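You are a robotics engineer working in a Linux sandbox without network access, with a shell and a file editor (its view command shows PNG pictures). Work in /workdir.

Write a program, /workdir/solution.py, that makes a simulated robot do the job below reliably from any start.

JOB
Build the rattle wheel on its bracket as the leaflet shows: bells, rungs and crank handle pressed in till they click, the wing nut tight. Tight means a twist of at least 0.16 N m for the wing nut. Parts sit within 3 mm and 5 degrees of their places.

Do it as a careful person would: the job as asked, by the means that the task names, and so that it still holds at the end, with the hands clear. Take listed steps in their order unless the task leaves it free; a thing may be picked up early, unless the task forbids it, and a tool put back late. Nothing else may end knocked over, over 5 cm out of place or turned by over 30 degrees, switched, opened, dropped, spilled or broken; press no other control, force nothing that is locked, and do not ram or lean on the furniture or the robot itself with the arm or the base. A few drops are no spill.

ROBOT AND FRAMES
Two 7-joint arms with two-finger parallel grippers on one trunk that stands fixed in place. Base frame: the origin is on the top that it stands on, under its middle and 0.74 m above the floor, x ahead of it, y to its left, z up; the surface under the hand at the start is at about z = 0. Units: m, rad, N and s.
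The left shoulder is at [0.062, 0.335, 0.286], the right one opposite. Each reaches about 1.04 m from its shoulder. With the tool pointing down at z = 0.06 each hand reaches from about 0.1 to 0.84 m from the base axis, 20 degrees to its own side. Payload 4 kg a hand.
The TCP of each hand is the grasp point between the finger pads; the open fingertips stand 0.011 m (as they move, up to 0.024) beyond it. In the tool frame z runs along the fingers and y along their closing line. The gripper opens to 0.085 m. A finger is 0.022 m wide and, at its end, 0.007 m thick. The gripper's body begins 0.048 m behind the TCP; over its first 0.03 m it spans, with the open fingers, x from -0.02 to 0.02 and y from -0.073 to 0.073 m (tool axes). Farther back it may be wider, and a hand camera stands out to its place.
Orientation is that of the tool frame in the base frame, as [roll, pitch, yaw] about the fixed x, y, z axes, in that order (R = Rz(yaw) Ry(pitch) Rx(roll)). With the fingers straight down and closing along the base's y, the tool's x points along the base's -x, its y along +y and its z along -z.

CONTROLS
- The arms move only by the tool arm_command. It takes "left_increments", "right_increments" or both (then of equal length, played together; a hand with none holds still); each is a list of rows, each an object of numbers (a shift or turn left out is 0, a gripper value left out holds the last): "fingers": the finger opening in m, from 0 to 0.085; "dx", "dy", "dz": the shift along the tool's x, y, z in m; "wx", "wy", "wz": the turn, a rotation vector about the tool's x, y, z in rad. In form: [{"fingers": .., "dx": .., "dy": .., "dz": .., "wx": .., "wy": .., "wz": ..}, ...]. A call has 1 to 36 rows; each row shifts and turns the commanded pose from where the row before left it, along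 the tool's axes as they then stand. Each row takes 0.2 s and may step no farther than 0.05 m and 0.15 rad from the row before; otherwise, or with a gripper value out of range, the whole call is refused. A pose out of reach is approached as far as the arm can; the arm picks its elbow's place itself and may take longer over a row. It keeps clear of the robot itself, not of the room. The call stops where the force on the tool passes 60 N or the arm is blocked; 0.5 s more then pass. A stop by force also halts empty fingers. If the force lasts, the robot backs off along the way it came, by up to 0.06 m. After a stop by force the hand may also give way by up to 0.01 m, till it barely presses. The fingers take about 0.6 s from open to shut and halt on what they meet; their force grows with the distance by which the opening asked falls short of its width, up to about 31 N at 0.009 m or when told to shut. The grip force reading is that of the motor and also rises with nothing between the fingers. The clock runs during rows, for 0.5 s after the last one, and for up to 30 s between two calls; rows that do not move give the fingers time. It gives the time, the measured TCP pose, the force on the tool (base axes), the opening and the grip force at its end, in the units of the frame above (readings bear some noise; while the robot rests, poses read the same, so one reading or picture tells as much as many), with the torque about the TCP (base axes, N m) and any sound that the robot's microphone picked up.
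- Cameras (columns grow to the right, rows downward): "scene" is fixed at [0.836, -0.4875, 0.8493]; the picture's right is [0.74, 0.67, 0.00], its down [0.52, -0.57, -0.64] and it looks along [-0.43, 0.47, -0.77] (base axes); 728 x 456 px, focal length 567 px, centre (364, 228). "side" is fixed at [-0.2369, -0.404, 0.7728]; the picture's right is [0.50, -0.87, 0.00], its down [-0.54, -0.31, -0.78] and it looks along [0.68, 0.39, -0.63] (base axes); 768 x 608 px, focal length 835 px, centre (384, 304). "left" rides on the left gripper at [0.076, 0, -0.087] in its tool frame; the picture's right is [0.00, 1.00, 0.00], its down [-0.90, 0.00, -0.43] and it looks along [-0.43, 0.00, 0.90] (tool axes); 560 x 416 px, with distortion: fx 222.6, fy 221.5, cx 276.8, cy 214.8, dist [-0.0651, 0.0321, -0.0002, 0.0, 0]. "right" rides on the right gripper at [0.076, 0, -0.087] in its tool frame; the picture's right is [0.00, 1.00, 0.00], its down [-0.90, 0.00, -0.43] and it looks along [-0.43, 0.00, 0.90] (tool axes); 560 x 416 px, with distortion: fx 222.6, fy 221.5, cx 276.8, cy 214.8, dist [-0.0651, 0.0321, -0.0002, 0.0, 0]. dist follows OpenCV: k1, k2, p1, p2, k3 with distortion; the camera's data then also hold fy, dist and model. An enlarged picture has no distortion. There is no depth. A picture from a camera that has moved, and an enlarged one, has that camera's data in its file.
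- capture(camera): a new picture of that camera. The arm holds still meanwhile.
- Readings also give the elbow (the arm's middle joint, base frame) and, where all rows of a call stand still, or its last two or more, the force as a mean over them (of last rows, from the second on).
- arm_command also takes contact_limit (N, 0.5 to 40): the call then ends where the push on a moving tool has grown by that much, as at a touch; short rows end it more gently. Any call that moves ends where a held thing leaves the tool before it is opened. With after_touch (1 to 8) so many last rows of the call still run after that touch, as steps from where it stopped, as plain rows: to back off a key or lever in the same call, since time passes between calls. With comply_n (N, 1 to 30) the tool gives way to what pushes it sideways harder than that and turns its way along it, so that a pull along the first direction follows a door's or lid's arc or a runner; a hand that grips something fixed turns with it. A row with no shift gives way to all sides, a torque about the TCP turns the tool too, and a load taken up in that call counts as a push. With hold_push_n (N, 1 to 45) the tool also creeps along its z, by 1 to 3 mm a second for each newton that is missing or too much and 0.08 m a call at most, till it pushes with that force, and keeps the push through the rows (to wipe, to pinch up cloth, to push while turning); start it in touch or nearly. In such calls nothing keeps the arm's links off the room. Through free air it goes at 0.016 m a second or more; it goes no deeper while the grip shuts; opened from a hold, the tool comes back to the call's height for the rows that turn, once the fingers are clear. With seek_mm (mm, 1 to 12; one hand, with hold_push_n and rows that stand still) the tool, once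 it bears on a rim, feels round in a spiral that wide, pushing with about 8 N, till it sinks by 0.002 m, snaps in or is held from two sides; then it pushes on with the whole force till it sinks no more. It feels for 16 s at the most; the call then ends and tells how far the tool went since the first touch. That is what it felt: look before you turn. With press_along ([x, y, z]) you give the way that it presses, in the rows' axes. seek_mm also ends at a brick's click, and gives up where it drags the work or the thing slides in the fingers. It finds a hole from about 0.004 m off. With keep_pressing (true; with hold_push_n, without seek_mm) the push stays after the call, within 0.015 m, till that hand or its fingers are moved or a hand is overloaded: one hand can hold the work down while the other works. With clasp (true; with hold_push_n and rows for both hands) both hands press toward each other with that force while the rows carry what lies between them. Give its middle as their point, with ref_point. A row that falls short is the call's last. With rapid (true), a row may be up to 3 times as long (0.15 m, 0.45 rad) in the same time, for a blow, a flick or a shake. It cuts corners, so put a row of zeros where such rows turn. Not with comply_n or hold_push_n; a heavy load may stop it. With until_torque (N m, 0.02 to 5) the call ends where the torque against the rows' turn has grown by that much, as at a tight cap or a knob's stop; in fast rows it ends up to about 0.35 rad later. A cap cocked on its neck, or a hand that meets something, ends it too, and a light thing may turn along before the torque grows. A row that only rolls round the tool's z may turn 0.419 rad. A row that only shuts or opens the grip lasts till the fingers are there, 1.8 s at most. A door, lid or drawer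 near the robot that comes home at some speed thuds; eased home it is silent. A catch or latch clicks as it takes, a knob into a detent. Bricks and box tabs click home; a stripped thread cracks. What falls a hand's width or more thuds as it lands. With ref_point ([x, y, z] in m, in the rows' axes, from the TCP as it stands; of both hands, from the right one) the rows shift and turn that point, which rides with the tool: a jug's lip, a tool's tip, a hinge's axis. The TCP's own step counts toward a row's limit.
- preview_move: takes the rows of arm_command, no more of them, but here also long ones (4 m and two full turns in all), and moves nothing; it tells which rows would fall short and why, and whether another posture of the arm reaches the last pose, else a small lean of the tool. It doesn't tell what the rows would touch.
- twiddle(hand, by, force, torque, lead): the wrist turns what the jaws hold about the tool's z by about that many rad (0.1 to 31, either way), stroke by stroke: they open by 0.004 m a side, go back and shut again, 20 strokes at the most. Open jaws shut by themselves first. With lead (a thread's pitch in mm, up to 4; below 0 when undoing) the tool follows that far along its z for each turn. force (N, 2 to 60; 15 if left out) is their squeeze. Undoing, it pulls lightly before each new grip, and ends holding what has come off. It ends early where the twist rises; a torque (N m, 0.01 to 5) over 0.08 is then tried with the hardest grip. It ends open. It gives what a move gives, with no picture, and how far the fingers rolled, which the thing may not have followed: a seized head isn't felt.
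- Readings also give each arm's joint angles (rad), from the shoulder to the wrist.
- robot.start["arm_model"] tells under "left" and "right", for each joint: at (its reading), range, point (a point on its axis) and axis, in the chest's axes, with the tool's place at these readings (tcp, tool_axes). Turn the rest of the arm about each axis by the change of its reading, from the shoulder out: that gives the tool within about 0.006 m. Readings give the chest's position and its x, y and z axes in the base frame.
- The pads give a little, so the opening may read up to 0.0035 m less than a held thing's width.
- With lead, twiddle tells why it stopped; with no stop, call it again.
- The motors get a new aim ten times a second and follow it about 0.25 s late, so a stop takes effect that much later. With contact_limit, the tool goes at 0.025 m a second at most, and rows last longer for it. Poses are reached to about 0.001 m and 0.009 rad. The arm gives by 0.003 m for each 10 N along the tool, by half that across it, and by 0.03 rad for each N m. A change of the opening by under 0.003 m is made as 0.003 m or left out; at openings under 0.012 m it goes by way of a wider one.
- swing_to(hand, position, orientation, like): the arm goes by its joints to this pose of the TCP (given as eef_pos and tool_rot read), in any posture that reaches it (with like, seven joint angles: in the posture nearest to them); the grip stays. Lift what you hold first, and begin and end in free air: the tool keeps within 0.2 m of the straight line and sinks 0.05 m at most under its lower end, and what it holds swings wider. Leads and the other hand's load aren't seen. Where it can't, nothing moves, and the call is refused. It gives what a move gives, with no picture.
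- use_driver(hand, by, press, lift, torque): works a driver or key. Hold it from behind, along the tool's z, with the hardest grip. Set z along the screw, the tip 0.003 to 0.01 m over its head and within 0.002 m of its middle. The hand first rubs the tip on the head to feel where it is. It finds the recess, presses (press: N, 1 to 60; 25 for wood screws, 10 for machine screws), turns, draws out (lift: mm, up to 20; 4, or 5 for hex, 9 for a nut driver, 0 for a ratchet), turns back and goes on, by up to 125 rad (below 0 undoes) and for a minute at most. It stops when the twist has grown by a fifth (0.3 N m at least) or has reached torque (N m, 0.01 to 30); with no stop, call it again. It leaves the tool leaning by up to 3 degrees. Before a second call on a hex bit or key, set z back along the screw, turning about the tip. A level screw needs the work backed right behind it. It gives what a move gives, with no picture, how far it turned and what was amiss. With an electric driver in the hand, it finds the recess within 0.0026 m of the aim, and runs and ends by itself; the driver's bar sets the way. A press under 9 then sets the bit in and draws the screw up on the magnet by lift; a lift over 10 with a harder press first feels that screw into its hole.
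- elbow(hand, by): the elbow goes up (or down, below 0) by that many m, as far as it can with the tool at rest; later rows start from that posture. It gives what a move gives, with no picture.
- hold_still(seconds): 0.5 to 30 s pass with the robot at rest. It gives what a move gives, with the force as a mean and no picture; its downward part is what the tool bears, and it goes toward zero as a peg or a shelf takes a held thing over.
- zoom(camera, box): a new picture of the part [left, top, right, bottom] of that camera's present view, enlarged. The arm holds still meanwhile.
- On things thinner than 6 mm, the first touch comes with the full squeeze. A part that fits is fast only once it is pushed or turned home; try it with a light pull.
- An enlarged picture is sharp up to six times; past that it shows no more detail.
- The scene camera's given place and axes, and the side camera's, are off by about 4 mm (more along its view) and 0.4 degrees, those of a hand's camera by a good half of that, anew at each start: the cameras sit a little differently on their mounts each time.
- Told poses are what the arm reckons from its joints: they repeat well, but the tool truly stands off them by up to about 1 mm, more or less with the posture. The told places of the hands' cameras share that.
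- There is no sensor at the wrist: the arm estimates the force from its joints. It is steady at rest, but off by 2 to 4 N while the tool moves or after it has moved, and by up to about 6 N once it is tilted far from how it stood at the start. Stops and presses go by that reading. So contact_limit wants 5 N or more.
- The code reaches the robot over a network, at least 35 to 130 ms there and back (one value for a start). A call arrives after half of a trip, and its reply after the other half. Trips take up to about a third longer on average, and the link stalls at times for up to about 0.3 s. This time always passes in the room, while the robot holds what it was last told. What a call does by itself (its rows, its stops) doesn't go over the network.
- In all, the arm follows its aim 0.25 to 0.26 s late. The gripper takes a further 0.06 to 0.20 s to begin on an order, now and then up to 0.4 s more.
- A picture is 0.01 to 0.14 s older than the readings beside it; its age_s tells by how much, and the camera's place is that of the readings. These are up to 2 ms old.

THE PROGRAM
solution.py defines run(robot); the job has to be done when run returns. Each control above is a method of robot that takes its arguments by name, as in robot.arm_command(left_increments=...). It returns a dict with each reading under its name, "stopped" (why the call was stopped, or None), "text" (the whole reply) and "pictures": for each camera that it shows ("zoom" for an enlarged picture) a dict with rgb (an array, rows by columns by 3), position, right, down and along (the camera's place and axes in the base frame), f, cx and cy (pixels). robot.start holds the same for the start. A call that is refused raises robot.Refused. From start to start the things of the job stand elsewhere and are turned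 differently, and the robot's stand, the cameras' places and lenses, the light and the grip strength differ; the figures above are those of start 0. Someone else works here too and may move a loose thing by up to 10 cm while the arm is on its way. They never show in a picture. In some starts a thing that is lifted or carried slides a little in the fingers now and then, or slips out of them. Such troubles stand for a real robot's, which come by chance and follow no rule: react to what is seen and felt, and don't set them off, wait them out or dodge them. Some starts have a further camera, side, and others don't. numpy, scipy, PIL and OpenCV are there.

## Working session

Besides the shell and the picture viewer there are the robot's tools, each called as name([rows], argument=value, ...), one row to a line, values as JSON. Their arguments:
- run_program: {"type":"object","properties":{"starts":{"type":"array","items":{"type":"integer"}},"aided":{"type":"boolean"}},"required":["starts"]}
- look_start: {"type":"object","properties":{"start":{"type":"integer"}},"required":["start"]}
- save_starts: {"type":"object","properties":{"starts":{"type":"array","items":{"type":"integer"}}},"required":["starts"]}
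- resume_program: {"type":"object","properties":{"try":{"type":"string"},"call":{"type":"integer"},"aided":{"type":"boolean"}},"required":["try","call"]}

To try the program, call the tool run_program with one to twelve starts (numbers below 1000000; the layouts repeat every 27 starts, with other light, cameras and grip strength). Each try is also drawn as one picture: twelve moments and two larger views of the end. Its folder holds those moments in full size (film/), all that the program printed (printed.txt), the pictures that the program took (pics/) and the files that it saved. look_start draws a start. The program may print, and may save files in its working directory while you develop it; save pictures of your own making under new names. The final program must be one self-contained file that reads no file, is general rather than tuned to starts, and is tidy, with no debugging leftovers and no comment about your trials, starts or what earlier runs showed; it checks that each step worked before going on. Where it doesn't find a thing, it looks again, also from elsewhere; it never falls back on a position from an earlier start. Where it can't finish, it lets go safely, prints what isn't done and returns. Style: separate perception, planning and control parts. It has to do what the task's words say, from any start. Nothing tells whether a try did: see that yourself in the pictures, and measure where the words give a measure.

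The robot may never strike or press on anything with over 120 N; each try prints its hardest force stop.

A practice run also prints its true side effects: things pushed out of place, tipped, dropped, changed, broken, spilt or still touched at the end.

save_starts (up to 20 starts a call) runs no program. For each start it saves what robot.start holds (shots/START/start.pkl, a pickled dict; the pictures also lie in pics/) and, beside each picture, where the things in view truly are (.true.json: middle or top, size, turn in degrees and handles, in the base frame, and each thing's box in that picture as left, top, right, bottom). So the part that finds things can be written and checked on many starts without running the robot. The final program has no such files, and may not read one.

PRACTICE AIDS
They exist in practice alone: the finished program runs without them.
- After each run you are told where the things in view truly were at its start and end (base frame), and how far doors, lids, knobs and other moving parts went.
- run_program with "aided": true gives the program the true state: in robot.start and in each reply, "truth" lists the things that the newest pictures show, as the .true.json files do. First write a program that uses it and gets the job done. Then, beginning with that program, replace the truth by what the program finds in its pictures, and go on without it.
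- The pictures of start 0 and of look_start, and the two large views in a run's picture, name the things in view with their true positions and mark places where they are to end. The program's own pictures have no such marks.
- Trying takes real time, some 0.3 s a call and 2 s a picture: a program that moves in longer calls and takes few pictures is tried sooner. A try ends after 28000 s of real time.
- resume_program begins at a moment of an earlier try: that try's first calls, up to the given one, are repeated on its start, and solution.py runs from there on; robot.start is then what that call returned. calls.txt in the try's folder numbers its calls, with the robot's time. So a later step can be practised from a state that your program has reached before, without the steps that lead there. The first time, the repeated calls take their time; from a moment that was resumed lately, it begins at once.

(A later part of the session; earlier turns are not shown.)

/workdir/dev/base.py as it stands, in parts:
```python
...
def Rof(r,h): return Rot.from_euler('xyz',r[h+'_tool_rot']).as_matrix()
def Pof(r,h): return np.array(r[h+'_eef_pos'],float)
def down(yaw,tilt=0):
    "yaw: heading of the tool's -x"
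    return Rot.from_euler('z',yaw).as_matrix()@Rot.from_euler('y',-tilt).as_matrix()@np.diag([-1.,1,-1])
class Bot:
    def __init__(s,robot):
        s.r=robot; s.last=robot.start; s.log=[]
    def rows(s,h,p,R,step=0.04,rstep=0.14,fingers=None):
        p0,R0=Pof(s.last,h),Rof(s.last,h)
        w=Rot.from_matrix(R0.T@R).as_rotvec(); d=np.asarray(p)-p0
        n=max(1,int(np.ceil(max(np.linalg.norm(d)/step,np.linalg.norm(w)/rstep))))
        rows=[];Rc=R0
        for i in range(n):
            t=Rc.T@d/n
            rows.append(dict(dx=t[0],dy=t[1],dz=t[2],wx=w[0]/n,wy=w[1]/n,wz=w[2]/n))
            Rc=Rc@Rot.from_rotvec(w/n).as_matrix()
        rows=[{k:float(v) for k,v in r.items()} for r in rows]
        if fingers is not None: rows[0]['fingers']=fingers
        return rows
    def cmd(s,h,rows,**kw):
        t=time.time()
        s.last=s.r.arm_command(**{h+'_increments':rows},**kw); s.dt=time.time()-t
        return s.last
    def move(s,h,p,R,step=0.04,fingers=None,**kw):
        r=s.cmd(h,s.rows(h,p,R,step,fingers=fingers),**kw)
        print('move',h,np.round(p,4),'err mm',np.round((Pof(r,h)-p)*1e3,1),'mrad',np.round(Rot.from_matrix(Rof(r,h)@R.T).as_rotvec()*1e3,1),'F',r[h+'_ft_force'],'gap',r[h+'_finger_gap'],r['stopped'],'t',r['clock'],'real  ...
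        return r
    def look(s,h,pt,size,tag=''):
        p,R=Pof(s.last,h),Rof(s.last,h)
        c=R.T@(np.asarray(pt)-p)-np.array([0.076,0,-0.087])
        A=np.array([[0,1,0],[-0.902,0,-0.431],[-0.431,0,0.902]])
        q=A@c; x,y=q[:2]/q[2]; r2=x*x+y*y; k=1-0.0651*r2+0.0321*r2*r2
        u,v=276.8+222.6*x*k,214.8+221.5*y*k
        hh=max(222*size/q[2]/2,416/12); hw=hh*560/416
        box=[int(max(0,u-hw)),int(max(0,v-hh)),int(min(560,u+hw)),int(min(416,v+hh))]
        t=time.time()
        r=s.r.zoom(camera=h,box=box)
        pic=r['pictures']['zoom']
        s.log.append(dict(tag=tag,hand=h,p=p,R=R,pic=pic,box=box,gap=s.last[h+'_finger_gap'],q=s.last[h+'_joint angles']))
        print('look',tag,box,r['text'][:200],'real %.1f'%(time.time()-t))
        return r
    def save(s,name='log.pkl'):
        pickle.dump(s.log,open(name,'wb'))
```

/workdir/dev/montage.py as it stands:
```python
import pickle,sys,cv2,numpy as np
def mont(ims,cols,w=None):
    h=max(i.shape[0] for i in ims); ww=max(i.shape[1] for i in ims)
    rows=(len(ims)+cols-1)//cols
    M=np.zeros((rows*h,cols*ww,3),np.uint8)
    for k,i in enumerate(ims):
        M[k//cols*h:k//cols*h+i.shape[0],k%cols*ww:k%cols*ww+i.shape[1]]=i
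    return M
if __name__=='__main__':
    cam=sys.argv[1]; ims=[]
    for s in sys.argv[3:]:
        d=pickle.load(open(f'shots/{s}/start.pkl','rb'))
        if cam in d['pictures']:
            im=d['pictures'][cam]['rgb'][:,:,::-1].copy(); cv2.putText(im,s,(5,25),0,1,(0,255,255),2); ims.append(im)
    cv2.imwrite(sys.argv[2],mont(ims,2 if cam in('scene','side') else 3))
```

run_program(starts=[0], aided=true)

```text
start 0: the program ran to its end; ended at 17 s after 20 calls; force stops 0; side effects: none; picture: runs/003_start0/film.png
truly, at the start (base frame, m): axle spacer middle [0.511, -0.167, 0.027], turned -86.0 degrees; hub disc middle [0.288, -0.125, 0.029], turned 114.0 degrees; cover disc middle [0.199, 0.105, 0.013], turned -44.0 degrees; nylon washer middle [0.561, -0.164, 0.029], turned -86.0 degrees; spool rung middle [0.504, -0.068, 0.037], turned -86.0 degrees; spool rung middle [0.501, -0.018, 0.037], turned -86.0 degrees; spool rung middle [0.554, -0.064, 0.037], turned -86.0 degrees; spool rung middle [0.551, -0.014, 0.037], turned -86.0 degrees; spool rung middle [0.604, -0.061, 0.037], turned -86.0 degrees; spool rung middle [0.601, -0.011, 0.037], turned -86.0 degrees; brass bell middle [0.508, -0.117, 0.034], turned -86.0 degrees; brass bell middle [0.558, -0.114, 0.034], turned -86.0 degrees; crank handle middle [0.608, -0.111, 0.035], turned -86.0 degrees; wing nut middle [0.611, -0.161, 0.03], turned 84.0 degrees; rattle wheel leaflet middle [0.433, 0.333, 0.133], turned 0.0 degrees; parts holder middle [0.556, -0.089, 0.016], turned 4.0 degrees
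truly, at the end (base frame, m): axle spacer middle [0.511, -0.167, 0.027], turned -86.0 degrees; hub disc middle [0.288, -0.125, 0.029], turned 114.0 degrees; cover disc middle [0.199, 0.105, 0.013], turned -44.0 degrees; nylon washer middle [0.561, -0.164, 0.029], turned -86.0 degrees; spool rung middle [0.504, -0.068, 0.037], turned -86.0 degrees; spool rung middle [0.501, -0.018, 0.037], turned -86.0 degrees; spool rung middle [0.554, -0.064, 0.037], turned -86.0 degrees; spool rung middle [0.551, -0.014, 0.037], turned -86.0 degrees; spool rung middle [0.604, -0.061, 0.037], turned -86.0 degrees; spool rung middle [0.601, -0.011, 0.037], turned -86.0 degrees; brass bell middle [0.508, -0.117, 0.034], turned -86.0 degrees; brass bell middle [0.558, -0.114, 0.034], turned -86.0 degrees; crank handle middle [0.608, -0.111, 0.035], turned -86.0 degrees; wing nut middle [0.611, -0.161, 0.03], turned 84.0 degrees; parts holder middle [0.556, -0.089, 0.016], turned 4.0 degrees; rattle wheel leaflet middle [0.433, 0.333, 0.133], turned 0.0 degrees
, 0.133], 'size': [0.42, 0.193, 0.265], 'yaw': 0.0, 'tilt': 0, 'foot_top_z': [0.0, 0.265]}], 'pictures': {}}
move right [ 0.288 -0.125  0.16 ] err mm [ 0.4 -0.7  0.5] mrad [-1.6 -2.  -1.6] F [0.3, 0.6, 0.2] gap 0.0852 None t 5.6 real 0.9 []
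move right [ 0.288 -0.125  0.16 ] err mm [-0.4  0.3  0.2] mrad [ 6.6  4.  -1.6] F [0.3, 0.4, 0.6] gap 0.0852 None t 6.4 real 0.7 []
[1.393, 0.257, 0.812, 2.187, -0.272, 0.792, 2.737]
look hub [186, 123, 364, 255] 3.07 times; it has an f, cx and cy of its own real 0.5
move right [ 0.288 -0.125  0.16 ] err mm [0.1 0.  0.1] mrad [-1.1 -4.   0.6] F [1.8, 0.2, -0.3] gap 0.0852 None t 8.7 real 1.5 []
move right [ 0.288 -0.125  0.16 ] err mm [-0.3  0.3 -0.1] mrad [-1.8 -3.3 -0.4] F [1.8, 0.1, -0.5] gap 0.0852 None t 9.6 real 0.6 []
[0.4, 0.241, -0.396, 2.155, 0.138, 0.766, 3.058]
look hub [187, 122, 366, 255] 3.04 times; it has an f, cx and cy of its own real 0.5
move right [ 0.288 -0.125  0.16 ] err mm [ 1.5 -0.1  0.2] mrad [8.9 3.9 0.6] F [0.6, -0.2, -0.2] gap 0.0852 None t 11.6 real 1.2 []
move right [ 0.288 -0.125  0.16 ] err mm [-0.7  0.  -0.5] mrad [-2.   0.5  0.6] F [0.3, -0.1, -0.1] gap 0.0852 None t 12.4 real 0.7 []
[-0.239, 0.752, -1.52, 2.138, 0.852, 1.136, 3.03]
look hub [186, 122, 365, 255] 3.04 times; it has an f, cx and cy of its own real 0.5
move right [ 0.288 -0.125  0.16 ] err mm [-2.2 -0.2 -0.2] mrad [  -0.4   -2.5 -138.4] F [2.3, 0.9, -1.7] gap 0.0852 None t 14.4 real 1.3 []
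move right [ 0.288 -0.125  0.16 ] err mm [-3.8  0.3 -0.1] mrad [  -1.1   -3.2 -138.4] F [2.1, 0.8, -1.7] gap 0.0852 None t 15.2 real 0.5 []
[0.059, 1.497, -2.204, 2.154, 1.124, 2.046, 3.058]
look hub [184, 119, 364, 253] 3.02 times; it has an f, cx and cy of its own real 0.5
move right [ 0.288 -0.125  0.16 ] err mm [-5.2  0.1 -0.3] mrad [ 1.000e-01 -3.500e+00 -8.294e+02] F [1.3, 0.7, -1.9] gap 0.0852 None t 16.1 real 0.6 []
move right [ 0.288 -0.125  0.16 ] err mm [-5.1  0.1 -0.3] mrad [ 1.000e-01 -3.500e+00 -8.204e+02] F [1.4, 0.6, -1.8] gap 0.0852 None t 17.0 real 0.6 []
[0.063, 1.497, -2.208, 2.155, 1.122, 2.047, 3.068]
look hub [183, 119, 363, 252] 3.04 times; it has an f, cx and cy of its own real 0.7
dict_keys(['stopped', 'text', '3.04 times; it has an f, cx and cy of its own', 'truth', 'pictures']) {'position': array([ 0.3311, -0.1825,  0.2475]), 'right': array([-0.7587, -0.6513, -0.0041]), 'down': array([-0.5906,  0.6853,  0.4263]), 'along': array([-0.2749,  0.3259, -0.9045]), 'f': 676.6, 'cx': 291.8, 'cy': 298.4, 'age_s': 0.1}
```

```bash
cd /workdir; d=$(ls -d runs/* | tail -1); ls $d $d/pics; cat $d/printed.txt; cat $d/calls.txt | head -30
```

```text
runs/003_start0:
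calls.txt
film
film.png
log.pkl
pics
printed.txt
solution.py

runs/003_start0/pics:
000_left.json
000_left.png
000_right.json
000_right.png
000_scene.json
000_scene.png
000_side.json
000_side.png
003_right.json
003_right.png
009_zoom.json
009_zoom.png
012_zoom.json
012_zoom.png
016_zoom.json
016_zoom.png
019_zoom.json
019_zoom.png
023_zoom.json
023_zoom.png
/workdir/runs/003_start0 ['.link', 'solution.py', 'printed.txt', 'pics'] ['Refused', 'start']
move left [0.3  0.33 0.42] err mm [ 0.1  0.5 -0.3] mrad [ 1.6 -3.  -1.6] F [0.2, -1.0, 0.8] gap 0.0852 None t 2.4 real 1.9 []
clock: 2.4
left_eef_pos: [0.3001, 0.3305, 0.4197]
left_tool_rot: [3.14, 0.003, 3.14]
left_ft_force: [0.2, -1.0, 0.8]
left_torque: [0.17, -0.01, 0.19]
left_finger_gap: 0.0852
left_grip_force: 0.1
left_joint angles: [0.36, -0.194, 0.276, 1.663, 0.054, 1.662, 3.06]
left_elbow: [-0.012, 0.363, 0.6992]
right_eef_pos: [0.3003, -0.2267, 0.4089]
right_tool_rot: [-3.141, 0.0, -3.141]
right_ft_force: [0.1, 0.0, 0.1]
right_torque: [0.01, 0.03, -0.03]
right_finger_gap: 0.0852
right_grip_force: 0.1
right_joint angles: [1.48, -0.243, 0.812, 1.669, 0.176, 1.641, 2.47]
right_elbow: [0.0589, -0.4269, 0.6949]
left joints allow a turn about the tool's z of: [0.0, -6.283]
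chest position: [-0.0, 0.0001, 0.2859]
chest axes: [[1.0, 0.0, 0.0], [0.0, 1.0, 0.0], [0.0, 0.0, 1.0]]
move right [ 0.288 -0.125  0.25 ] err mm [ 0.1  0.2 -1. ] mrad [-5.6  2.   0.4] F [1.5, 0.5, -0.7] gap 0.0852 None t 4.0 real 1.2 []
taken dict_keys(['stopped', 'text', 'taken', 'truth', 'pictures']) {'position': array([ 0.2116, -0.1251,  0.3367]), 'right': array([-6.0e-04,  1.0e+00, -2.8e-03]), 'down': array([0.9023, 0.0018, 0.4312]), 'along': array([ 0.4312, -0.0023, -0.9023]), 'f': 222.6, 'cx': 276.8, 'cy': 214.8, 'fy': 221.5, 'dist': array([-0.0651,  0.0321, -0.0002,  0.    ,  0.    ]), 'model': 'radial', 'age_s': 0.099}
every row is in reach
{'stopped': None, 'text': 'every row is in reach', 'every row is in reach': '', 'truth': [{'name': 'axle spacer', 'centre': [0.511, -0.167, 0.027], 'size': [0.02, 0.019, 0.014], 'yaw': -86.0, 'tilt': 0, 'foot_top_z': [0.02, 0.034]}, {'name': 'hub disc', 'centre': [0.288, -0.125, 0.029], 'size': [0.116, 0.116, 0.058], 'yaw': 114.0, 'tilt': 0, 'foot_top_z': [0.0, 0.058]}, {'name': 'cover disc', 'centre': [0.199, 0.105, 0.013], 'size': [0.115, 0.116, 0.026], 'yaw': -44.0, 'tilt': 0, 'foot_top_z': [0.0, 0.026]}, {'name': 'nylon washer', 'centre': [0.561, -0.164, 0.029], 'size': [0.024, 0.023, 0.006], 'yaw': -86.0, 'tilt': 0, 'foot_top_z': [0.026, 0.032]}, {'name': 'spool rung', 'centre': [0.504, -0.068, 0.037], 'size': [0.012, 0.012, 0.064], 'yaw': -86.0, 'tilt': 0, 'foot_top_z': [0.005, 0.069]}, {'name': 'spool rung', 'centre': [0.501, -0.018, 0.037], 'size': [0.012, 0.012, 0.064], 'yaw': -86.0, 'tilt': 0, 'foot_top_z': [0.005, 0.069]}, {'name': 'spool rung', 'centre': [0.554, -0.064, 0.037], 'size': [0.012, 0.012, 0.064], 'yaw': -86.0, 'tilt': 0, 'foot_top_z': [0.005, 0.069]}, {'name': 'spool rung', 'centre': [0.551, -0.014, 0.037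], 'size': [0.012, 0.012, 0.064], 'yaw': -86.0, 'tilt': 0, 'foot_top_z': [0.005, 0.069]}, {'name': 'spool rung', 'centre': [0.604, -0.061, 0.037], 'size': [0.012, 0.012, 0.064], 'yaw': -86.0, 'tilt': 0, 'foot_top_z': [0.005, 0.069]}, {'name': 'spool rung', 'centre': [0.601, -0.011, 0.037], 'size': [0.012, 0.012, 0.064], 'yaw': -86.0, 'tilt': 0, 'foot_top_z': [0.005, 0.069]}, {'name': 'brass bell', 'centre': [0.508, -0.117, 0.034], 'size': [0.02, 0.02, 0.028], 'yaw': -86.0, 'tilt': 0, 'foot_top_z': [0.02, 0.048]}, {'name': 'brass bell', 'centre': [0.558, -0.114, 0.034], 'size': [0.02, 0.02, 0.028], 'yaw': -86.0, 'tilt': 0, 'foot_top_z': [0.02, 0.048]}, {'name': 'crank handle', 'centre': [0.608, -0.111, 0.035], 'size': [0.019, 0.019, 0.03], 'yaw': -86.0, 'tilt': 0, 'foot_top_z': [0.02, 0.05]}, {'name': 'wing nut', 'centre': [0.611, -0.161, 0.03], 'size': [0.038, 0.017, 0.019], 'yaw': 84.0, 'tilt': 0, 'foot_top_z': [0.02, 0.039]}, {'name': 'parts holder', 'centre': [0.556, -0.089, 0.016], 'size': [0.15, 0.2, 0.032], 'yaw': 4.0, 'tilt': 0, 'foot_top_z': [0.0, 0.032]}, {'name': 'rattle wheel leaflet', 'centre': [0.433, 0.333, 0.133], 'size': [0.42, 0.193, 0.265], 'yaw': 0.0, 'tilt': 0, 'foot_top_z': [0.0, 0.265]}], 'pictures': {}}
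move right [ 0.288 -0.125  0.16 ] err mm [ 0.4 -0.7  0.5] mrad [-1.6 -2.  -1.6] F [0.3, 0.6, 0.2] gap 0.0852 None t 5.6 real 0.9 []
move right [ 0.288 -0.125  0.16 ] err mm [-0.4  0.3  0.2] mrad [ 6.6  4.  -1.6] F [0.3, 0.4, 0.6] gap 0.0852 None t 6.4 real 0.7 []
[1.393, 0.257, 0.812, 2.187, -0.272, 0.792, 2.737]
look hub [186, 123, 364, 255] 3.07 times; it has an f, cx and cy of its own real 0.5
move right [ 0.288 -0.125  0.16 ] err mm [0.1 0.  0.1] mrad [-1.1 -4.   0.6] F [1.8, 0.2, -0.3] gap 0.0852 None t 8.7 real 1.5 []
move right [ 0.288 -0.125  0.16 ] err mm [-0.3  0.3 -0.1] mrad [-1.8 -3.3 -0.4] F [1.8, 0.1, -0.5] gap 0.0852 None t 9.6 real 0.6 []
[0.4, 0.241, -0.396, 2.155, 0.138, 0.766, 3.058]
look hub [187, 122, 366, 255] 3.04 times; it has an f, cx and cy of its own real 0.5
move right [ 0.288 -0.125  0.16 ] err mm [ 1.5 -0.1  0.2] mrad [8.9 3.9 0.6] F [0.6, -0.2, -0.2] gap 0.0852 None t 11.6 real 1.2 []
move right [ 0.288 -0.125  0.16 ] err mm [-0.7  0.  -0.5] mrad [-2.   0.5  0.6] F [0.3, -0.1, -0.1] gap 0.0852 None t 12.4 real 0.7 []
[-0.239, 0.752, -1.52, 2.138, 0.852, 1.136, 3.03]
look hub [186, 122, 365, 255] 3.04 times; it has an f, cx and cy of its own real 0.5
move right [ 0.288 -0.125  0.16 ] err mm [-2.2 -0.2 -0.2] mrad [  -0.4   -2.5 -138.4] F [2.3, 0.9, -1.7] gap 0.0852 None t 14.4 real 1.3 []
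move right [ 0.288 -0.125  0.16 ] err mm [-3.8  0.3 -0.1] mrad [  -1.1   -3.2 -138.4] F [2.1, 0.8, -1.7] gap 0.0852 None t 15.2 real 0.5 []
[0.059, 1.497, -2.204, 2.154, 1.124, 2.046, 3.058]
look hub [184, 119, 364, 253] 3.02 times; it has an f, cx and cy of its own real 0.5
move right [ 0.288 -0.125  0.16 ] err mm [-5.2  0.1 -0.3] mrad [ 1.000e-01 -3.500e+00 -8.294e+02] F [1.3, 0.7, -1.9] gap 0.0852 None t 16.1 real 0.6 []
move right [ 0.288 -0.125  0.16 ] err mm [-5.1  0.1 -0.3] mrad [ 1.000e-01 -3.500e+00 -8.204e+02] F [1.4, 0.6, -1.8] gap 0.0852 None t 17.0 real 0.6 []
[0.063, 1.497, -2.208, 2.155, 1.122, 2.047, 3.068]
look hub [183, 119, 363, 252] 3.04 times; it has an f, cx and cy of its own real 0.7
dict_keys(['stopped', 'text', '3.04 times; it has an f, cx and cy of its own', 'truth', 'pictures']) {'position': array([ 0.3311, -0.1825,  0.2475]), 'right': array([-0.7587, -0.6513, -0.0041]), 'down': array([-0.5906,  0.6853,  0.4263]), 'along': array([-0.2749,  0.3259, -0.9045]), 'f': 676.6, 'cx': 291.8, 'cy': 298.4, 'age_s': 0.1}
1 2.4 s arm_command
2 4.0 s arm_command
3 4.1 s capture
4 4.3 s preview_move
5 4.4 s preview_move
6 5.6 s arm_command
7 6.4 s arm_command
8 6.5 s zoom
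9 8.7 s arm_command
10 9.6 s arm_command
11 9.7 s zoom
12 11.6 s arm_command
13 12.4 s arm_command
14 12.5 s zoom
15 14.4 s arm_command
16 15.2 s arm_command
17 15.3 s zoom
18 16.1 s arm_command
19 17.0 s arm_command
20 17.1 s zoom
```

```bash
cd /workdir; cat > dev/m.py <<'E'
import sys,cv2,glob,numpy as np
sys.path.insert(0,'/workdir/dev')
from montage import mont
out=sys.argv[1]; cols=int(sys.argv[2]); sc=float(sys.argv[3])
ims=[]
for f in sys.argv[4:]:
    im=cv2.imread(f); im=cv2.resize(im,None,fx=sc,fy=sc,interpolation=cv2.INTER_AREA if sc<1 else cv2.INTER_CUBIC)
    cv2.putText(im,f.split('/')[-1][:-4],(3,14),0,0.45,(0,255,255),1); ims.append(im)
cv2.imwrite(out,mont(ims,cols))
E
d=runs/003_start0/pics; python3 dev/m.py tmp/a.png 2 1 $d/003_right.png $d/009_zoom.png $d/012_zoom.png $d/016_zoom.png
```

```text
(no output)
```

View /workdir/tmp/a.png

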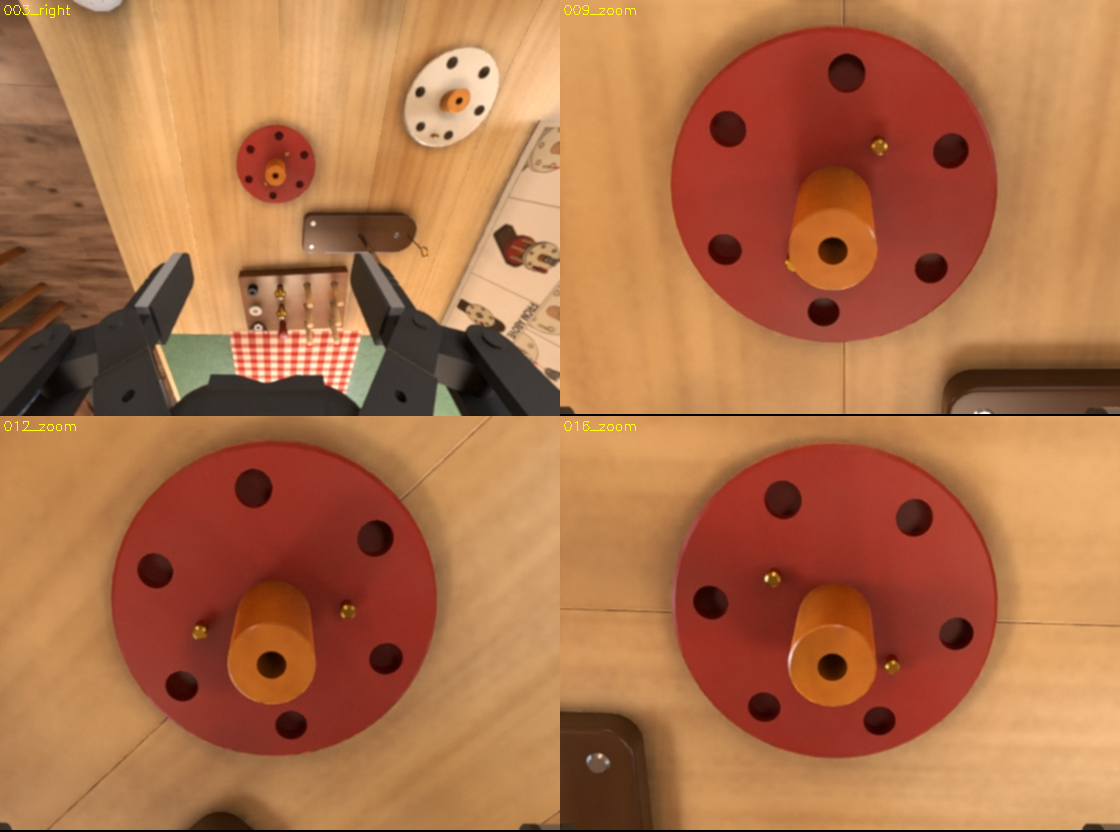

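```bash
cd /workdir; cat > dev/x2.py <<'E'
def run(robot):
    b=Bot(robot); h='right'
    p0,R0=Pof(b.last,h),Rof(b.last,h)
    P=np.array([0.42,-0.1,0.2]); R=down(-0.5)
    def rep(tag):
        r=b.last
        print('%-12s'%tag,'err',np.round((Pof(r,h)-P)*1e3,1),'mrad',np.round(Rot.from_matrix(Rof(r,h)@R.T).as_rotvec()*1e3,0),'F',r[h+'_ft_force'],r[h+'_joint angles'],r['clock'])
    b.cmd(h,b.rows(h,P,R)); rep('move')
    for i in range(3):
        b.cmd(h,[dict(dx=0.)]); rep('zero')
    b.last=robot.hold_still(seconds=2); rep('hold')
    b.last=robot.hold_still(seconds=2); rep('hold')
    for ax in 'xyz':
      for i in range(5):
        d=np.zeros(3); d['xyz'.index(ax)]=0.0002; P=P+R@d
        b.cmd(h,[{'d'+ax:0.0002}]); rep('step'+ax)
    for i in range(4):
        w=np.array([0.003,0,0]); R=R@Rot.from_rotvec(w).as_matrix()
        b.cmd(h,[{'wx':0.003}]); rep('wx')
    for i in range(6):
        P=P+R@[0,0,0.01]
        b.cmd(h,[{'dz':0.002}]*5); rep('down10')
    for i in range(3):
        P=P+R@[0,0,-0.02]
        b.cmd(h,[{'dz':-0.02}]); rep('up20')
    for i in range(6):
        P=P+R@[0,0,0.01]
        b.cmd(h,[{'dz':0.002}]*5,contact_limit=6); rep('down10cl')
    for i in range(4):
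        R=R@Rot.from_rotvec([0,0,0.5]).as_matrix()
        b.cmd(h,[{'wz':0.125}]*4); rep('wz')
    for g in (0.04,0.03,0.02,0.018,0.01,0.0,0.02):
        b.cmd(h,[{'fingers':g}]); print(g,b.last[h+'_finger_gap'],b.last[h+'_grip_force'],b.last['clock'])
        b.look(h,Pof(b.last,h)+R@[0,0,0.01],0.06,'fing')
    print(b.last['text'])
    print('.'*3000)
    b.save()
E
cat dev/base.py dev/x2.py > solution.py
```

```text
(no output)
```

run_program(starts=[0])

```text
start 0: the program ran to its end; ended at 62 s after 58 calls; force stops 0; side effects: none; picture: runs/004_start0/film.png
truly, at the start (base frame, m): axle spacer middle [0.511, -0.167, 0.027], turned -86.0 degrees; hub disc middle [0.288, -0.125, 0.029], turned 114.0 degrees; cover disc middle [0.199, 0.105, 0.013], turned -44.0 degrees; nylon washer middle [0.561, -0.164, 0.029], turned -86.0 degrees; spool rung middle [0.504, -0.068, 0.037], turned -86.0 degrees; spool rung middle [0.501, -0.018, 0.037], turned -86.0 degrees; spool rung middle [0.554, -0.064, 0.037], turned -86.0 degrees; spool rung middle [0.551, -0.014, 0.037], turned -86.0 degrees; spool rung middle [0.604, -0.061, 0.037], turned -86.0 degrees; spool rung middle [0.601, -0.011, 0.037], turned -86.0 degrees; brass bell middle [0.508, -0.117, 0.034], turned -86.0 degrees; brass bell middle [0.558, -0.114, 0.034], turned -86.0 degrees; crank handle middle [0.608, -0.111, 0.035], turned -86.0 degrees; wing nut middle [0.611, -0.161, 0.03], turned 84.0 degrees; rattle wheel leaflet middle [0.433, 0.333, 0.133], turned 0.0 degrees; parts holder middle [0.556, -0.089, 0.016], turned 4.0 degrees
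truly, at the end (base frame, m): axle spacer middle [0.511, -0.167, 0.027], turned -86.0 degrees; hub disc middle [0.288, -0.125, 0.029], turned 114.0 degrees; cover disc middle [0.199, 0.105, 0.013], turned -44.0 degrees; nylon washer middle [0.561, -0.164, 0.029], turned -86.0 degrees; spool rung middle [0.504, -0.068, 0.037], turned -86.0 degrees; spool rung middle [0.501, -0.018, 0.037], turned -86.0 degrees; spool rung middle [0.554, -0.064, 0.037], turned -86.0 degrees; spool rung middle [0.551, -0.014, 0.037], turned -86.0 degrees; spool rung middle [0.604, -0.061, 0.037], turned -86.0 degrees; spool rung middle [0.601, -0.011, 0.037], turned -86.0 degrees; brass bell middle [0.508, -0.117, 0.034], turned -86.0 degrees; brass bell middle [0.558, -0.114, 0.034], turned -86.0 degrees; crank handle middle [0.608, -0.111, 0.035], turned -86.0 degrees; wing nut middle [0.611, -0.161, 0.03], turned 84.0 degrees; parts holder middle [0.556, -0.089, 0.016], turned 4.0 degrees; rattle wheel leaflet middle [0.433, 0.333, 0.133], turned 0.0 degrees
.........................................................................................................................................................................................................................................................................................................................................................................................................................................................................................................................................................................................................................................................................................................................................................................................................................................................................................................................................................................................................................................................................................................................................................................................................................................................................................................................................................................................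..........................................................................................................................................................................................................................................................................................................................................................................................................................................................................................................................................................................................................................................................................................................................................................................................................................................................................................................................................................................................................................................................................................................................................................................................................
```

```bash
cd /workdir; d=$(ls -d runs/* | tail -1); cat $d/printed.txt | grep -v '^\.\.\.\|^look\|^left'; python3 dev/m.py tmp/a.png 3 0.8 $d/pics/*zoom.png
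```

```text
move         err [ 0.5 -0.9 -0.1] mrad [-3. -2. -3.] F [1.3, 0.2, 0.0] [1.208, 0.506, 0.946, 1.759, -0.452, 1.108, 2.524] 2.2
zero         err [ 0.2 -0.6  0.3] mrad [-1. -4. -3.] F [1.2, 0.2, 0.1] [1.21, 0.504, 0.946, 1.761, -0.452, 1.107, 2.525] 3.0
zero         err [ 0.2 -0.6  0.3] mrad [-1. -4. -3.] F [1.3, 0.2, 0.0] [1.21, 0.504, 0.946, 1.761, -0.452, 1.107, 2.525] 3.8
zero         err [ 0.2 -0.6  0.3] mrad [-1. -4. -3.] F [1.3, 0.2, 0.1] [1.21, 0.504, 0.946, 1.761, -0.452, 1.107, 2.525] 4.6
hold         err [ 0.2 -0.6  0.3] mrad [-1. -4. -3.] F [1.3, 0.2, 0.0] [1.21, 0.504, 0.946, 1.761, -0.452, 1.107, 2.525] 7.2
hold         err [ 0.2 -0.6  0.3] mrad [-1. -4. -3.] F [1.3, 0.2, 0.0] [1.21, 0.504, 0.946, 1.761, -0.452, 1.107, 2.525] 9.8
stepx        err [ 0.4 -0.7  0.3] mrad [-1. -4. -3.] F [1.3, 0.2, 0.0] [1.21, 0.504, 0.946, 1.761, -0.452, 1.107, 2.525] 10.6
stepx        err [-0.   0.1  0.1] mrad [-1. -4. -1.] F [1.8, 0.3, -0.1] [1.211, 0.504, 0.946, 1.763, -0.45, 1.107, 2.522] 11.4
stepx        err [ 0.1 -0.1  0.2] mrad [-0. -3. -3.] F [1.8, 0.3, -0.1] [1.211, 0.504, 0.946, 1.763, -0.452, 1.107, 2.522] 12.3
stepx        err [ 0.3 -0.2  0.1] mrad [-0. -3. -3.] F [1.9, 0.3, -0.2] [1.211, 0.504, 0.946, 1.763, -0.452, 1.107, 2.522] 13.1
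stepx        err [ 0.5 -0.3  0.1] mrad [-0. -3. -3.] F [1.9, 0.3, -0.2] [1.211, 0.504, 0.946, 1.763, -0.452, 1.107, 2.522] 13.9
stepy        err [ 0.4 -0.5  0.1] mrad [-0. -3. -3.] F [1.9, 0.4, -0.2] [1.211, 0.504, 0.946, 1.763, -0.452, 1.107, 2.522] 14.7
stepy        err [ 0.3 -0.6  0.2] mrad [-0. -3. -3.] F [1.8, 0.3, -0.2] [1.211, 0.504, 0.946, 1.763, -0.452, 1.107, 2.522] 15.5
stepy        err [ 0.2 -0.8  0.1] mrad [-0. -3. -3.] F [1.9, 0.3, -0.2] [1.211, 0.504, 0.946, 1.763, -0.452, 1.107, 2.522] 16.3
stepy        err [ 0.9 -0.3  0.2] mrad [-0. -3. -3.] F [1.6, 0.4, -0.5] [1.21, 0.506, 0.944, 1.759, -0.452, 1.108, 2.522] 17.1
stepy        err [ 0.9 -0.5  0.1] mrad [-0. -3. -3.] F [1.6, 0.4, -0.5] [1.21, 0.506, 0.944, 1.759, -0.452, 1.108, 2.522] 17.9
stepz        err [ 0.9 -0.5  0.3] mrad [-0. -3. -3.] F [1.6, 0.5, -0.4] [1.21, 0.506, 0.944, 1.759, -0.452, 1.108, 2.522] 18.7
stepz        err [ 0.9 -0.5  0.5] mrad [-0. -3. -3.] F [1.6, 0.5, -0.4] [1.21, 0.506, 0.944, 1.759, -0.452, 1.108, 2.522] 19.6
stepz        err [ 0.9 -0.5  0.7] mrad [-0. -3. -3.] F [1.7, 0.4, -0.4] [1.21, 0.506, 0.944, 1.759, -0.452, 1.108, 2.522] 20.4
stepz        err [-0.   0.2 -0.2] mrad [-0. -3. -3.] F [1.8, 0.7, -0.4] [1.211, 0.508, 0.944, 1.761, -0.454, 1.105, 2.52] 21.2
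stepz        err [-0.   0.1  0.1] mrad [-0. -3. -3.] F [1.8, 0.7, -0.5] [1.211, 0.506, 0.944, 1.761, -0.454, 1.105, 2.52] 22.0
wx           err [-0.   0.1  0.1] mrad [ 3. -5. -3.] F [1.8, 0.7, -0.5] [1.211, 0.506, 0.944, 1.761, -0.454, 1.105, 2.52] 22.8
wx           err [0.1 0.1 0.1] mrad [-1. -1. -3.] F [2.0, 0.1, -0.7] [1.208, 0.513, 0.942, 1.752, -0.452, 1.117, 2.519] 23.6
wx           err [0.1 0.1 0. ] mrad [ 1. -3. -3.] F [2.0, 0.2, -0.7] [1.208, 0.513, 0.942, 1.752, -0.452, 1.117, 2.519] 24.4
wx           err [0.1 0.2 0.1] mrad [ 4. -4. -3.] F [2.0, 0.1, -0.7] [1.208, 0.513, 0.942, 1.752, -0.452, 1.117, 2.519] 25.2
down10       err [ 0.3 -0.4 -0.3] mrad [ 5. -3. -3.] F [1.4, 0.5, 0.5] [1.196, 0.525, 0.927, 1.77, -0.463, 1.089, 2.529] 26.9
down10       err [ 0.2 -0.   0.1] mrad [ 4. -4. -3.] F [0.9, 1.0, 0.1] [1.187, 0.538, 0.913, 1.785, -0.475, 1.063, 2.538] 28.5
down10       err [0.4 0.2 0.5] mrad [ 4. -4. -1.] F [0.1, 1.8, -0.2] [1.175, 0.55, 0.897, 1.799, -0.487, 1.038, 2.548] 30.1
down10       err [ 0.4 -0.7  0.1] mrad [ 5. -3. -3.] F [1.0, 1.7, 0.3] [1.178, 0.571, 0.908, 1.815, -0.518, 1.019, 2.578] 31.7
down10       err [0.5 0.2 0.3] mrad [ 5. -3. -3.] F [1.6, 0.5, 0.3] [1.166, 0.585, 0.892, 1.827, -0.531, 0.995, 2.587] 33.3
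down10       err [ 0.2 -0.5  0.1] mrad [ 4. -4. -3.] F [1.3, 0.0, 0.5] [1.154, 0.599, 0.874, 1.843, -0.546, 0.967, 2.599] 34.9
up20         err [-0.9 -0.2  0.6] mrad [ 3. -2. -1.] F [1.7, -0.9, -0.6] [1.169, 0.564, 0.89, 1.815, -0.504, 1.018, 2.564] 35.7
up20         err [ 0.2 -0.4  0.4] mrad [ 1. -1. -1.] F [1.6, 0.4, -0.4] [1.194, 0.545, 0.929, 1.782, -0.483, 1.073, 2.548] 36.5
up20         err [ 0.8 -0.5  0.1] mrad [ 1. -1. -1.] F [1.4, 1.1, -1.1] [1.204, 0.515, 0.939, 1.749, -0.449, 1.121, 2.519] 37.3
down10cl     err [ 0.5 -0.1  0.2] mrad [ 0. -0. -1.] F [0.5, 1.4, -0.1] [1.192, 0.529, 0.923, 1.763, -0.461, 1.096, 2.527] 38.9
down10cl     err [ 0.3 -0.2 -0.2] mrad [ 0. -0. -1.] F [0.2, 0.3, -0.7] [1.183, 0.539, 0.909, 1.78, -0.471, 1.068, 2.536] 40.6
down10cl     err [ 0.4  0.2 -0.8] mrad [ 0. -0. -1.] F [1.3, 0.2, -0.3] [1.173, 0.553, 0.894, 1.796, -0.485, 1.042, 2.546] 42.2
down10cl     err [ 0.  -0.3 -0.2] mrad [ 0. -0. -1.] F [1.3, 0.1, 0.2] [1.175, 0.574, 0.902, 1.812, -0.513, 1.025, 2.571] 44.0
down10cl     err [ 1.1 -0.4 -0.1] mrad [ 0. -0. -1.] F [1.2, 0.3, 0.0] [1.161, 0.588, 0.885, 1.822, -0.527, 0.998, 2.583] 45.6
down10cl     err [ 0.2 -0.2 -0.1] mrad [ 0. -0. -1.] F [0.6, 0.6, -0.1] [1.152, 0.6, 0.869, 1.838, -0.541, 0.972, 2.594] 47.2
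wz           err [ 0.1 -0.3  0.6] mrad [-0.  2.  0.] F [0.1, -0.4, -0.3] [1.22, 0.648, 0.997, 1.838, -0.627, 1.023, 2.176] 48.6
wz           err [ 0.2 -0.   0.4] mrad [ 3.  0. -4.] F [1.6, -0.3, 0.1] [1.286, 0.716, 1.141, 1.843, -0.731, 1.091, 1.777] 50.0
wz           err [ 0.1 -0.1  0.4] mrad [-0. -0. -2.] F [0.5, 0.3, -0.9] [1.333, 0.784, 1.257, 1.845, -0.81, 1.161, 1.349] 51.4
wz           err [ 0.3 -0.2  0.2] mrad [ 0.  2. -3.] F [1.8, -1.1, 0.4] [1.36, 0.855, 1.358, 1.843, -0.885, 1.239, 0.92] 52.9
0.04 0.0408 0.1 54.3
0.03 0.0296 0.1 55.5
0.02 0.0196 0.1 56.6
0.018 0.0196 0.0 57.5
0.01 0.0096 0.1 58.7
0.0 0.0 24.9 60.0
0.02 0.02 0.1 61.3
clock: 61.3
right_eef_pos: [0.4196, -0.099, 0.1391]
right_tool_rot: [3.138, 0.012, 0.641]
right_ft_force: [1.8, -1.2, 0.4]
right_mean force: [1.8, -1.2, 0.38]
right_torque: [0.32, 0.06, -0.03]
right_finger_gap: 0.02
right_grip_force: 0.1
right_joint angles: [1.36, 0.855, 1.358, 1.843, -0.885, 1.239, 0.922]
right_elbow: [0.1371, -0.0181, 0.5568]
right joints allow a turn about the tool's z of: [4.189, -4.014]
chest position: [-0.0, 0.0001, 0.2859]
chest axes: [[1.0, 0.0, 0.0], [0.0, 1.0, 0.0], [0.0, 0.0, 1.0]]
```

View /workdir/tmp/a.png

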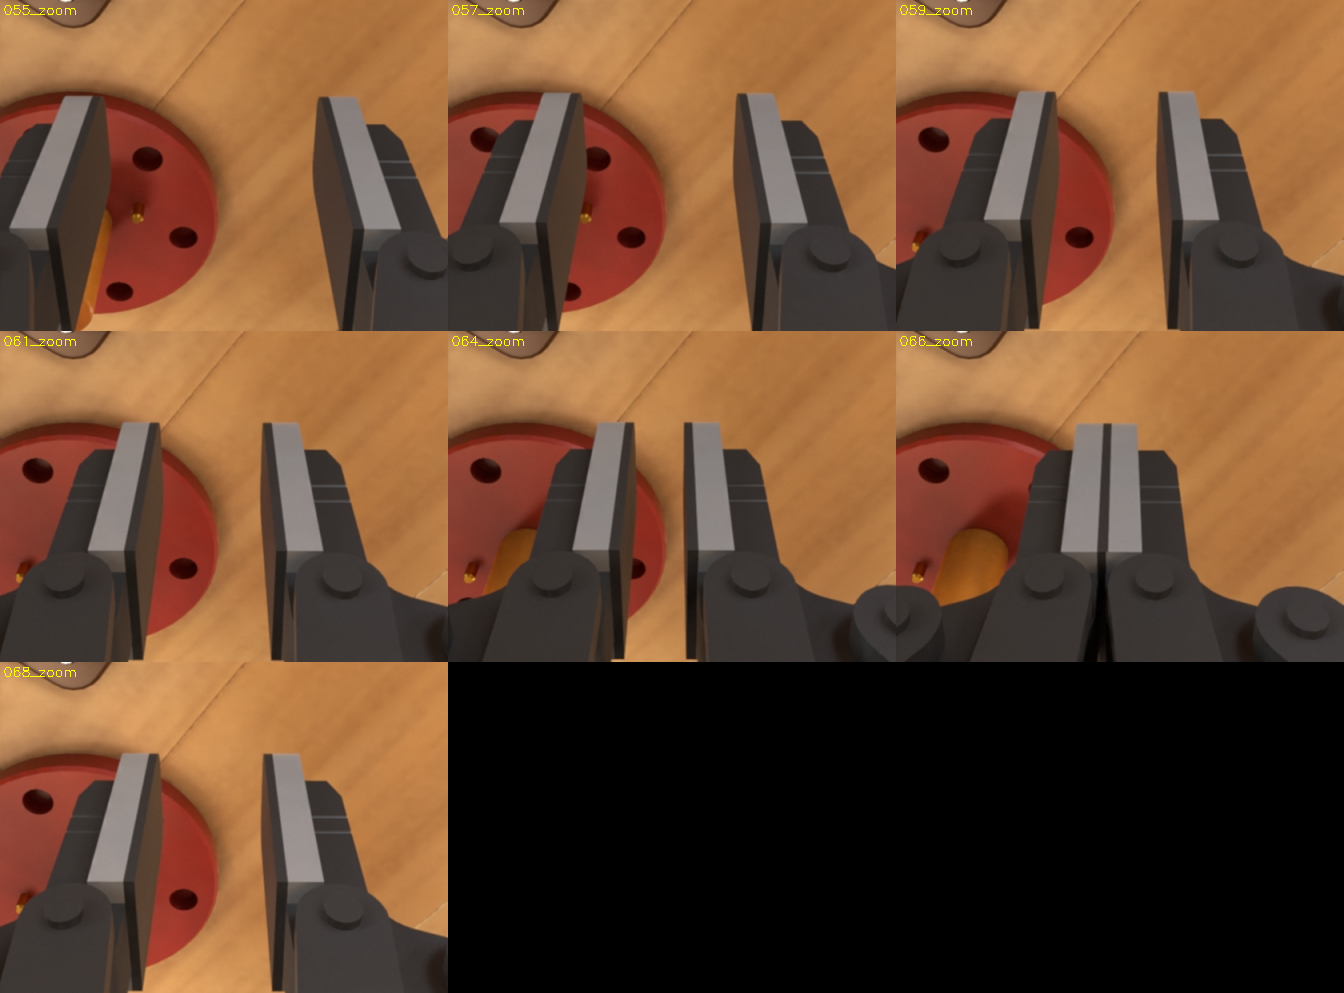

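```bash
cd /workdir; python3 - <<'E'
s=open('dev/base.py').read()
s=s.replace("s.r=robot; s.last=robot.start; s.log=[]","s.r=robot; s.last=robot.start; s.log=[]; s.c={h:(Pof(s.last,h),Rof(s.last,h)) for h in('left','right')}")
s=s.replace("p0,R0=Pof(s.last,h),Rof(s.last,h)\n        w=","p0,R0=s.c[h]\n        w=")
s=s.replace("""s.dt=time.time()-t
""","""s.dt=time.time()-t
        p,R=s.c[h]
        for r in rows:
            p=p+R@[r.get('dx',0),r.get('dy',0),r.get('dz',0)]; R=R@Rot.from_rotvec([r.get('wx',0),r.get('wy',0),r.get('wz',0)]).as_matrix()
        if s.last['stopped'] or kw.get('hold_push_n'): p,R=Pof(s.last,h),Rof(s.last,h)
        s.c[h]=(p,R)
""")
s=s.replace("np.round(p,4),'err mm'","np.round(p,4),'err'").replace(",'real %.1f'%s.dt,list(r.get('pictures',{})))",")")
s=s.replace("        print('look',tag,box,r['text'][:200],'real %.1f'%(time.time()-t))\n","")
s+='''
def quiet():
    sys.stdout=open('out.txt','w',buffering=1)
'''
open('dev/base.py','w').write(s)
E
cat > dev/x3.py <<'E'
def run(robot):
    quiet()
    b=Bot(robot); h='right'
    b.move('left',np.array([0.3,0.4,0.45]),down(-0.5))
    hub=np.array([0.288,-0.125,0.02]); cov=np.array([0.199,0.105,0.01]); ax=np.array([0.405,0.022,0.06])
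    T={}
    for t in robot.start['truth']: T.setdefault(t['name'],[]).append(np.array(t['centre']))
    b.move(h,np.array([0.288,-0.125,0.25]),down(0))
    def around(c,z,yaws,items,back=0):
        for yaw in yaws:
            R=down(yaw)
            b.move(h,np.array([c[0],c[1],z])+R@[back,0,0],R)
            for tag,pt,size in items: b.look(h,pt,size,tag)
    around(hub,0.10,(0,-1.1,-2.2,-3.3,-4.4),[('hub',hub,0.135),('hubtop',hub+[0,0,0.03],0.05)])
    around(hub,0.2,(-4.4,-2.2,0),[('hub',hub,0.135)])
    b.move(h,np.array([0.3,0.0,0.22]),down(0))
    around(cov,0.09,(0,-1.1,-2.2,-3.3),[('cover',cov,0.135),('covertop',cov+[0,0,0.012],0.05)])
    b.move(h,np.array([0.3,0.0,0.22]),down(-3.3))
    around(ax,0.18,(-4.4,-3.3,-2.2,-1.1,0),[('bracket',ax-[0,0,0.03],0.24),('axle',ax+[0,0,0.06],0.03)])
    for name in ('axle spacer','nylon washer','wing nut','crank handle','brass bell','spool rung'):
        c=T[name][0]
        around(c,0.11,(0,-1.5,-3.0) ,[(name,c,0.075 if 'rung' in name else 0.045)])
        b.move(h,np.array([c[0],c[1],0.11]),down(-1.5))
    c=T['parts holder'][0]
    around(c,0.2,(0,-1.5,-3.0),[('holder',c,0.28)])
    # oblique views
    for yaw in (-3.0,-1.5,0):
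        R=down(yaw,0.6)
        b.move(h,c+[0,0,0.07]-R@[0,0,0.12],R)
        for name in ('axle spacer','nylon washer','wing nut','crank handle','brass bell','spool rung'):
            b.look(h,T[name][0],0.075 if 'rung' in name else 0.04,name)
    b.save()
E
cat dev/base.py dev/x3.py > solution.py
```

```text
(no output)
```

run_program(starts=[0], aided=true)

```text
start 0: the program ran to its end; ended at 141 s after 121 calls; force stops 0; side effects: none; picture: runs/005_start0/film.png
truly, at the start (base frame, m): axle spacer middle [0.511, -0.167, 0.027], turned -86.0 degrees; hub disc middle [0.288, -0.125, 0.029], turned 114.0 degrees; cover disc middle [0.199, 0.105, 0.013], turned -44.0 degrees; nylon washer middle [0.561, -0.164, 0.029], turned -86.0 degrees; spool rung middle [0.504, -0.068, 0.037], turned -86.0 degrees; spool rung middle [0.501, -0.018, 0.037], turned -86.0 degrees; spool rung middle [0.554, -0.064, 0.037], turned -86.0 degrees; spool rung middle [0.551, -0.014, 0.037], turned -86.0 degrees; spool rung middle [0.604, -0.061, 0.037], turned -86.0 degrees; spool rung middle [0.601, -0.011, 0.037], turned -86.0 degrees; brass bell middle [0.508, -0.117, 0.034], turned -86.0 degrees; brass bell middle [0.558, -0.114, 0.034], turned -86.0 degrees; crank handle middle [0.608, -0.111, 0.035], turned -86.0 degrees; wing nut middle [0.611, -0.161, 0.03], turned 84.0 degrees; rattle wheel leaflet middle [0.433, 0.333, 0.133], turned 0.0 degrees; parts holder middle [0.556, -0.089, 0.016], turned 4.0 degrees
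truly, at the end (base frame, m): axle spacer middle [0.511, -0.167, 0.027], turned -86.0 degrees; hub disc middle [0.288, -0.125, 0.029], turned 114.0 degrees; cover disc middle [0.199, 0.105, 0.013], turned -44.0 degrees; nylon washer middle [0.561, -0.164, 0.029], turned -86.0 degrees; spool rung middle [0.504, -0.068, 0.037], turned -86.0 degrees; spool rung middle [0.501, -0.018, 0.037], turned -86.0 degrees; spool rung middle [0.554, -0.064, 0.037], turned -86.0 degrees; spool rung middle [0.551, -0.014, 0.037], turned -86.0 degrees; spool rung middle [0.604, -0.061, 0.037], turned -86.0 degrees; spool rung middle [0.601, -0.011, 0.037], turned -86.0 degrees; brass bell middle [0.508, -0.117, 0.034], turned -86.0 degrees; brass bell middle [0.558, -0.114, 0.034], turned -86.0 degrees; crank handle middle [0.608, -0.111, 0.035], turned -86.0 degrees; wing nut middle [0.611, -0.161, 0.03], turned 84.0 degrees; parts holder middle [0.556, -0.089, 0.016], turned 4.0 degrees; checked napkin middle [0.81, -0.08, 0.001], its own corners [[0.661, -0.23, 0.002], [0.96, -0.23, 0.0], [0.96, 0.07, 0.0], [0.66, 0.07, 0.0]], 100% lying open
```

```bash
cd /workdir; d=$(ls -d runs/* | tail -1); cat $d/out.txt | cut -c1-130 | awk 'NR%4==0'; cat > dev/ml.py <<'E'
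import sys,cv2,pickle,numpy as np
sys.path.insert(0,'/workdir/dev')
from montage import mont
L=pickle.load(open(sys.argv[1],'rb')); cols=int(sys.argv[2]); sc=float(sys.argv[3]); ims=[]
for i,l in enumerate(L):
    if l['tag'] in sys.argv[4:] or str(i) in sys.argv[4:]:
        im=cv2.resize(l['pic']['rgb'][:,:,::-1],None,fx=sc,fy=sc,interpolation=cv2.INTER_AREA if sc<1 else cv2.INTER_CUBIC)
        cv2.putText(im,'%d %s'%(i,l['tag']),(3,14),0,0.45,(0,255,255),1); ims.append(im)
cv2.imwrite('/workdir/tmp/a.png',mont(ims,cols))
E
python3 dev/ml.py $d/log.pkl 6 0.5 'axle spacer' 'nylon washer' 'wing nut' 'crank handle' 'brass bell' 'spool rung'
```

```text
move right [ 0.288 -0.125  0.1  ] err [ 0.3  0.3 -0.5] mrad [-3.4  2.3 -4.6] F [-0.1, -0.3, 0.7] gap 0.0852 None t 11.1
move right [ 0.288 -0.125  0.2  ] err [-0.1  0.1 -0.1] mrad [ 4.  -2.5 -3.6] F [0.6, 1.2, -1.0] gap 0.0852 None t 19.9
move right [0.199 0.105 0.09 ] err [-0.2  1.1 -0.6] mrad [-0.4 -2.  -1.6] F [1.9, 1.1, -0.6] gap 0.0852 None t 31.0
move right [0.3  0.   0.22] err [ 0.2 -0.8  0.2] mrad [ 3.2 -2.5 -2.6] F [1.0, 0.6, -0.2] gap 0.0852 None t 40.5
move right [0.405 0.022 0.18 ] err [ 0.5 -0.5 -0.1] mrad [ 0.7 -1.4  2.4] F [1.3, 0.2, -0.4] gap 0.0852 None t 50.1
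move right [ 0.511 -0.167  0.11 ] err [ 0.2 -0.4 -0.1] mrad [ 3.8 -1.5 -0.6] F [1.2, 0.9, -0.2] gap 0.0852 None t 60.5
move right [ 0.561 -0.164  0.11 ] err [ 0.1 -0.4 -0.7] mrad [ 1.6  0.2 -0.6] F [1.8, 0.0, -0.1] gap 0.0852 None t 72.3
move right [ 0.611 -0.161  0.11 ] err [ 0.8 -0.1 -0.7] mrad [3.6 0.5 1.4] F [-0.1, 0.8, 0.2] gap 0.0852 None t 84.1
move right [ 0.608 -0.111  0.11 ] err [ 0.7  0.1 -0.2] mrad [ 3.6  0.5 -0.6] F [1.5, -0.2, -0.8] gap 0.0852 None t 95.7
move right [ 0.508 -0.117  0.11 ] err [ 1.   0.  -0.4] mrad [ 5.5  0.8 -1.6] F [1.0, 0.5, -1.2] gap 0.0852 None t 107.6
move right [ 0.504 -0.068  0.11 ] err [ 1.3 -0.4 -0.5] mrad [ 1.9 -1.8 -5.6] F [-0.4, -0.2, -0.6] gap 0.0852 None t 119.1
move right [ 0.556 -0.089  0.2  ] err [ 0.9  0.1 -0.1] mrad [ 6.  -2.2  3.4] F [0.6, 0.0, -1.0] gap 0.0852 None t 131.0
```

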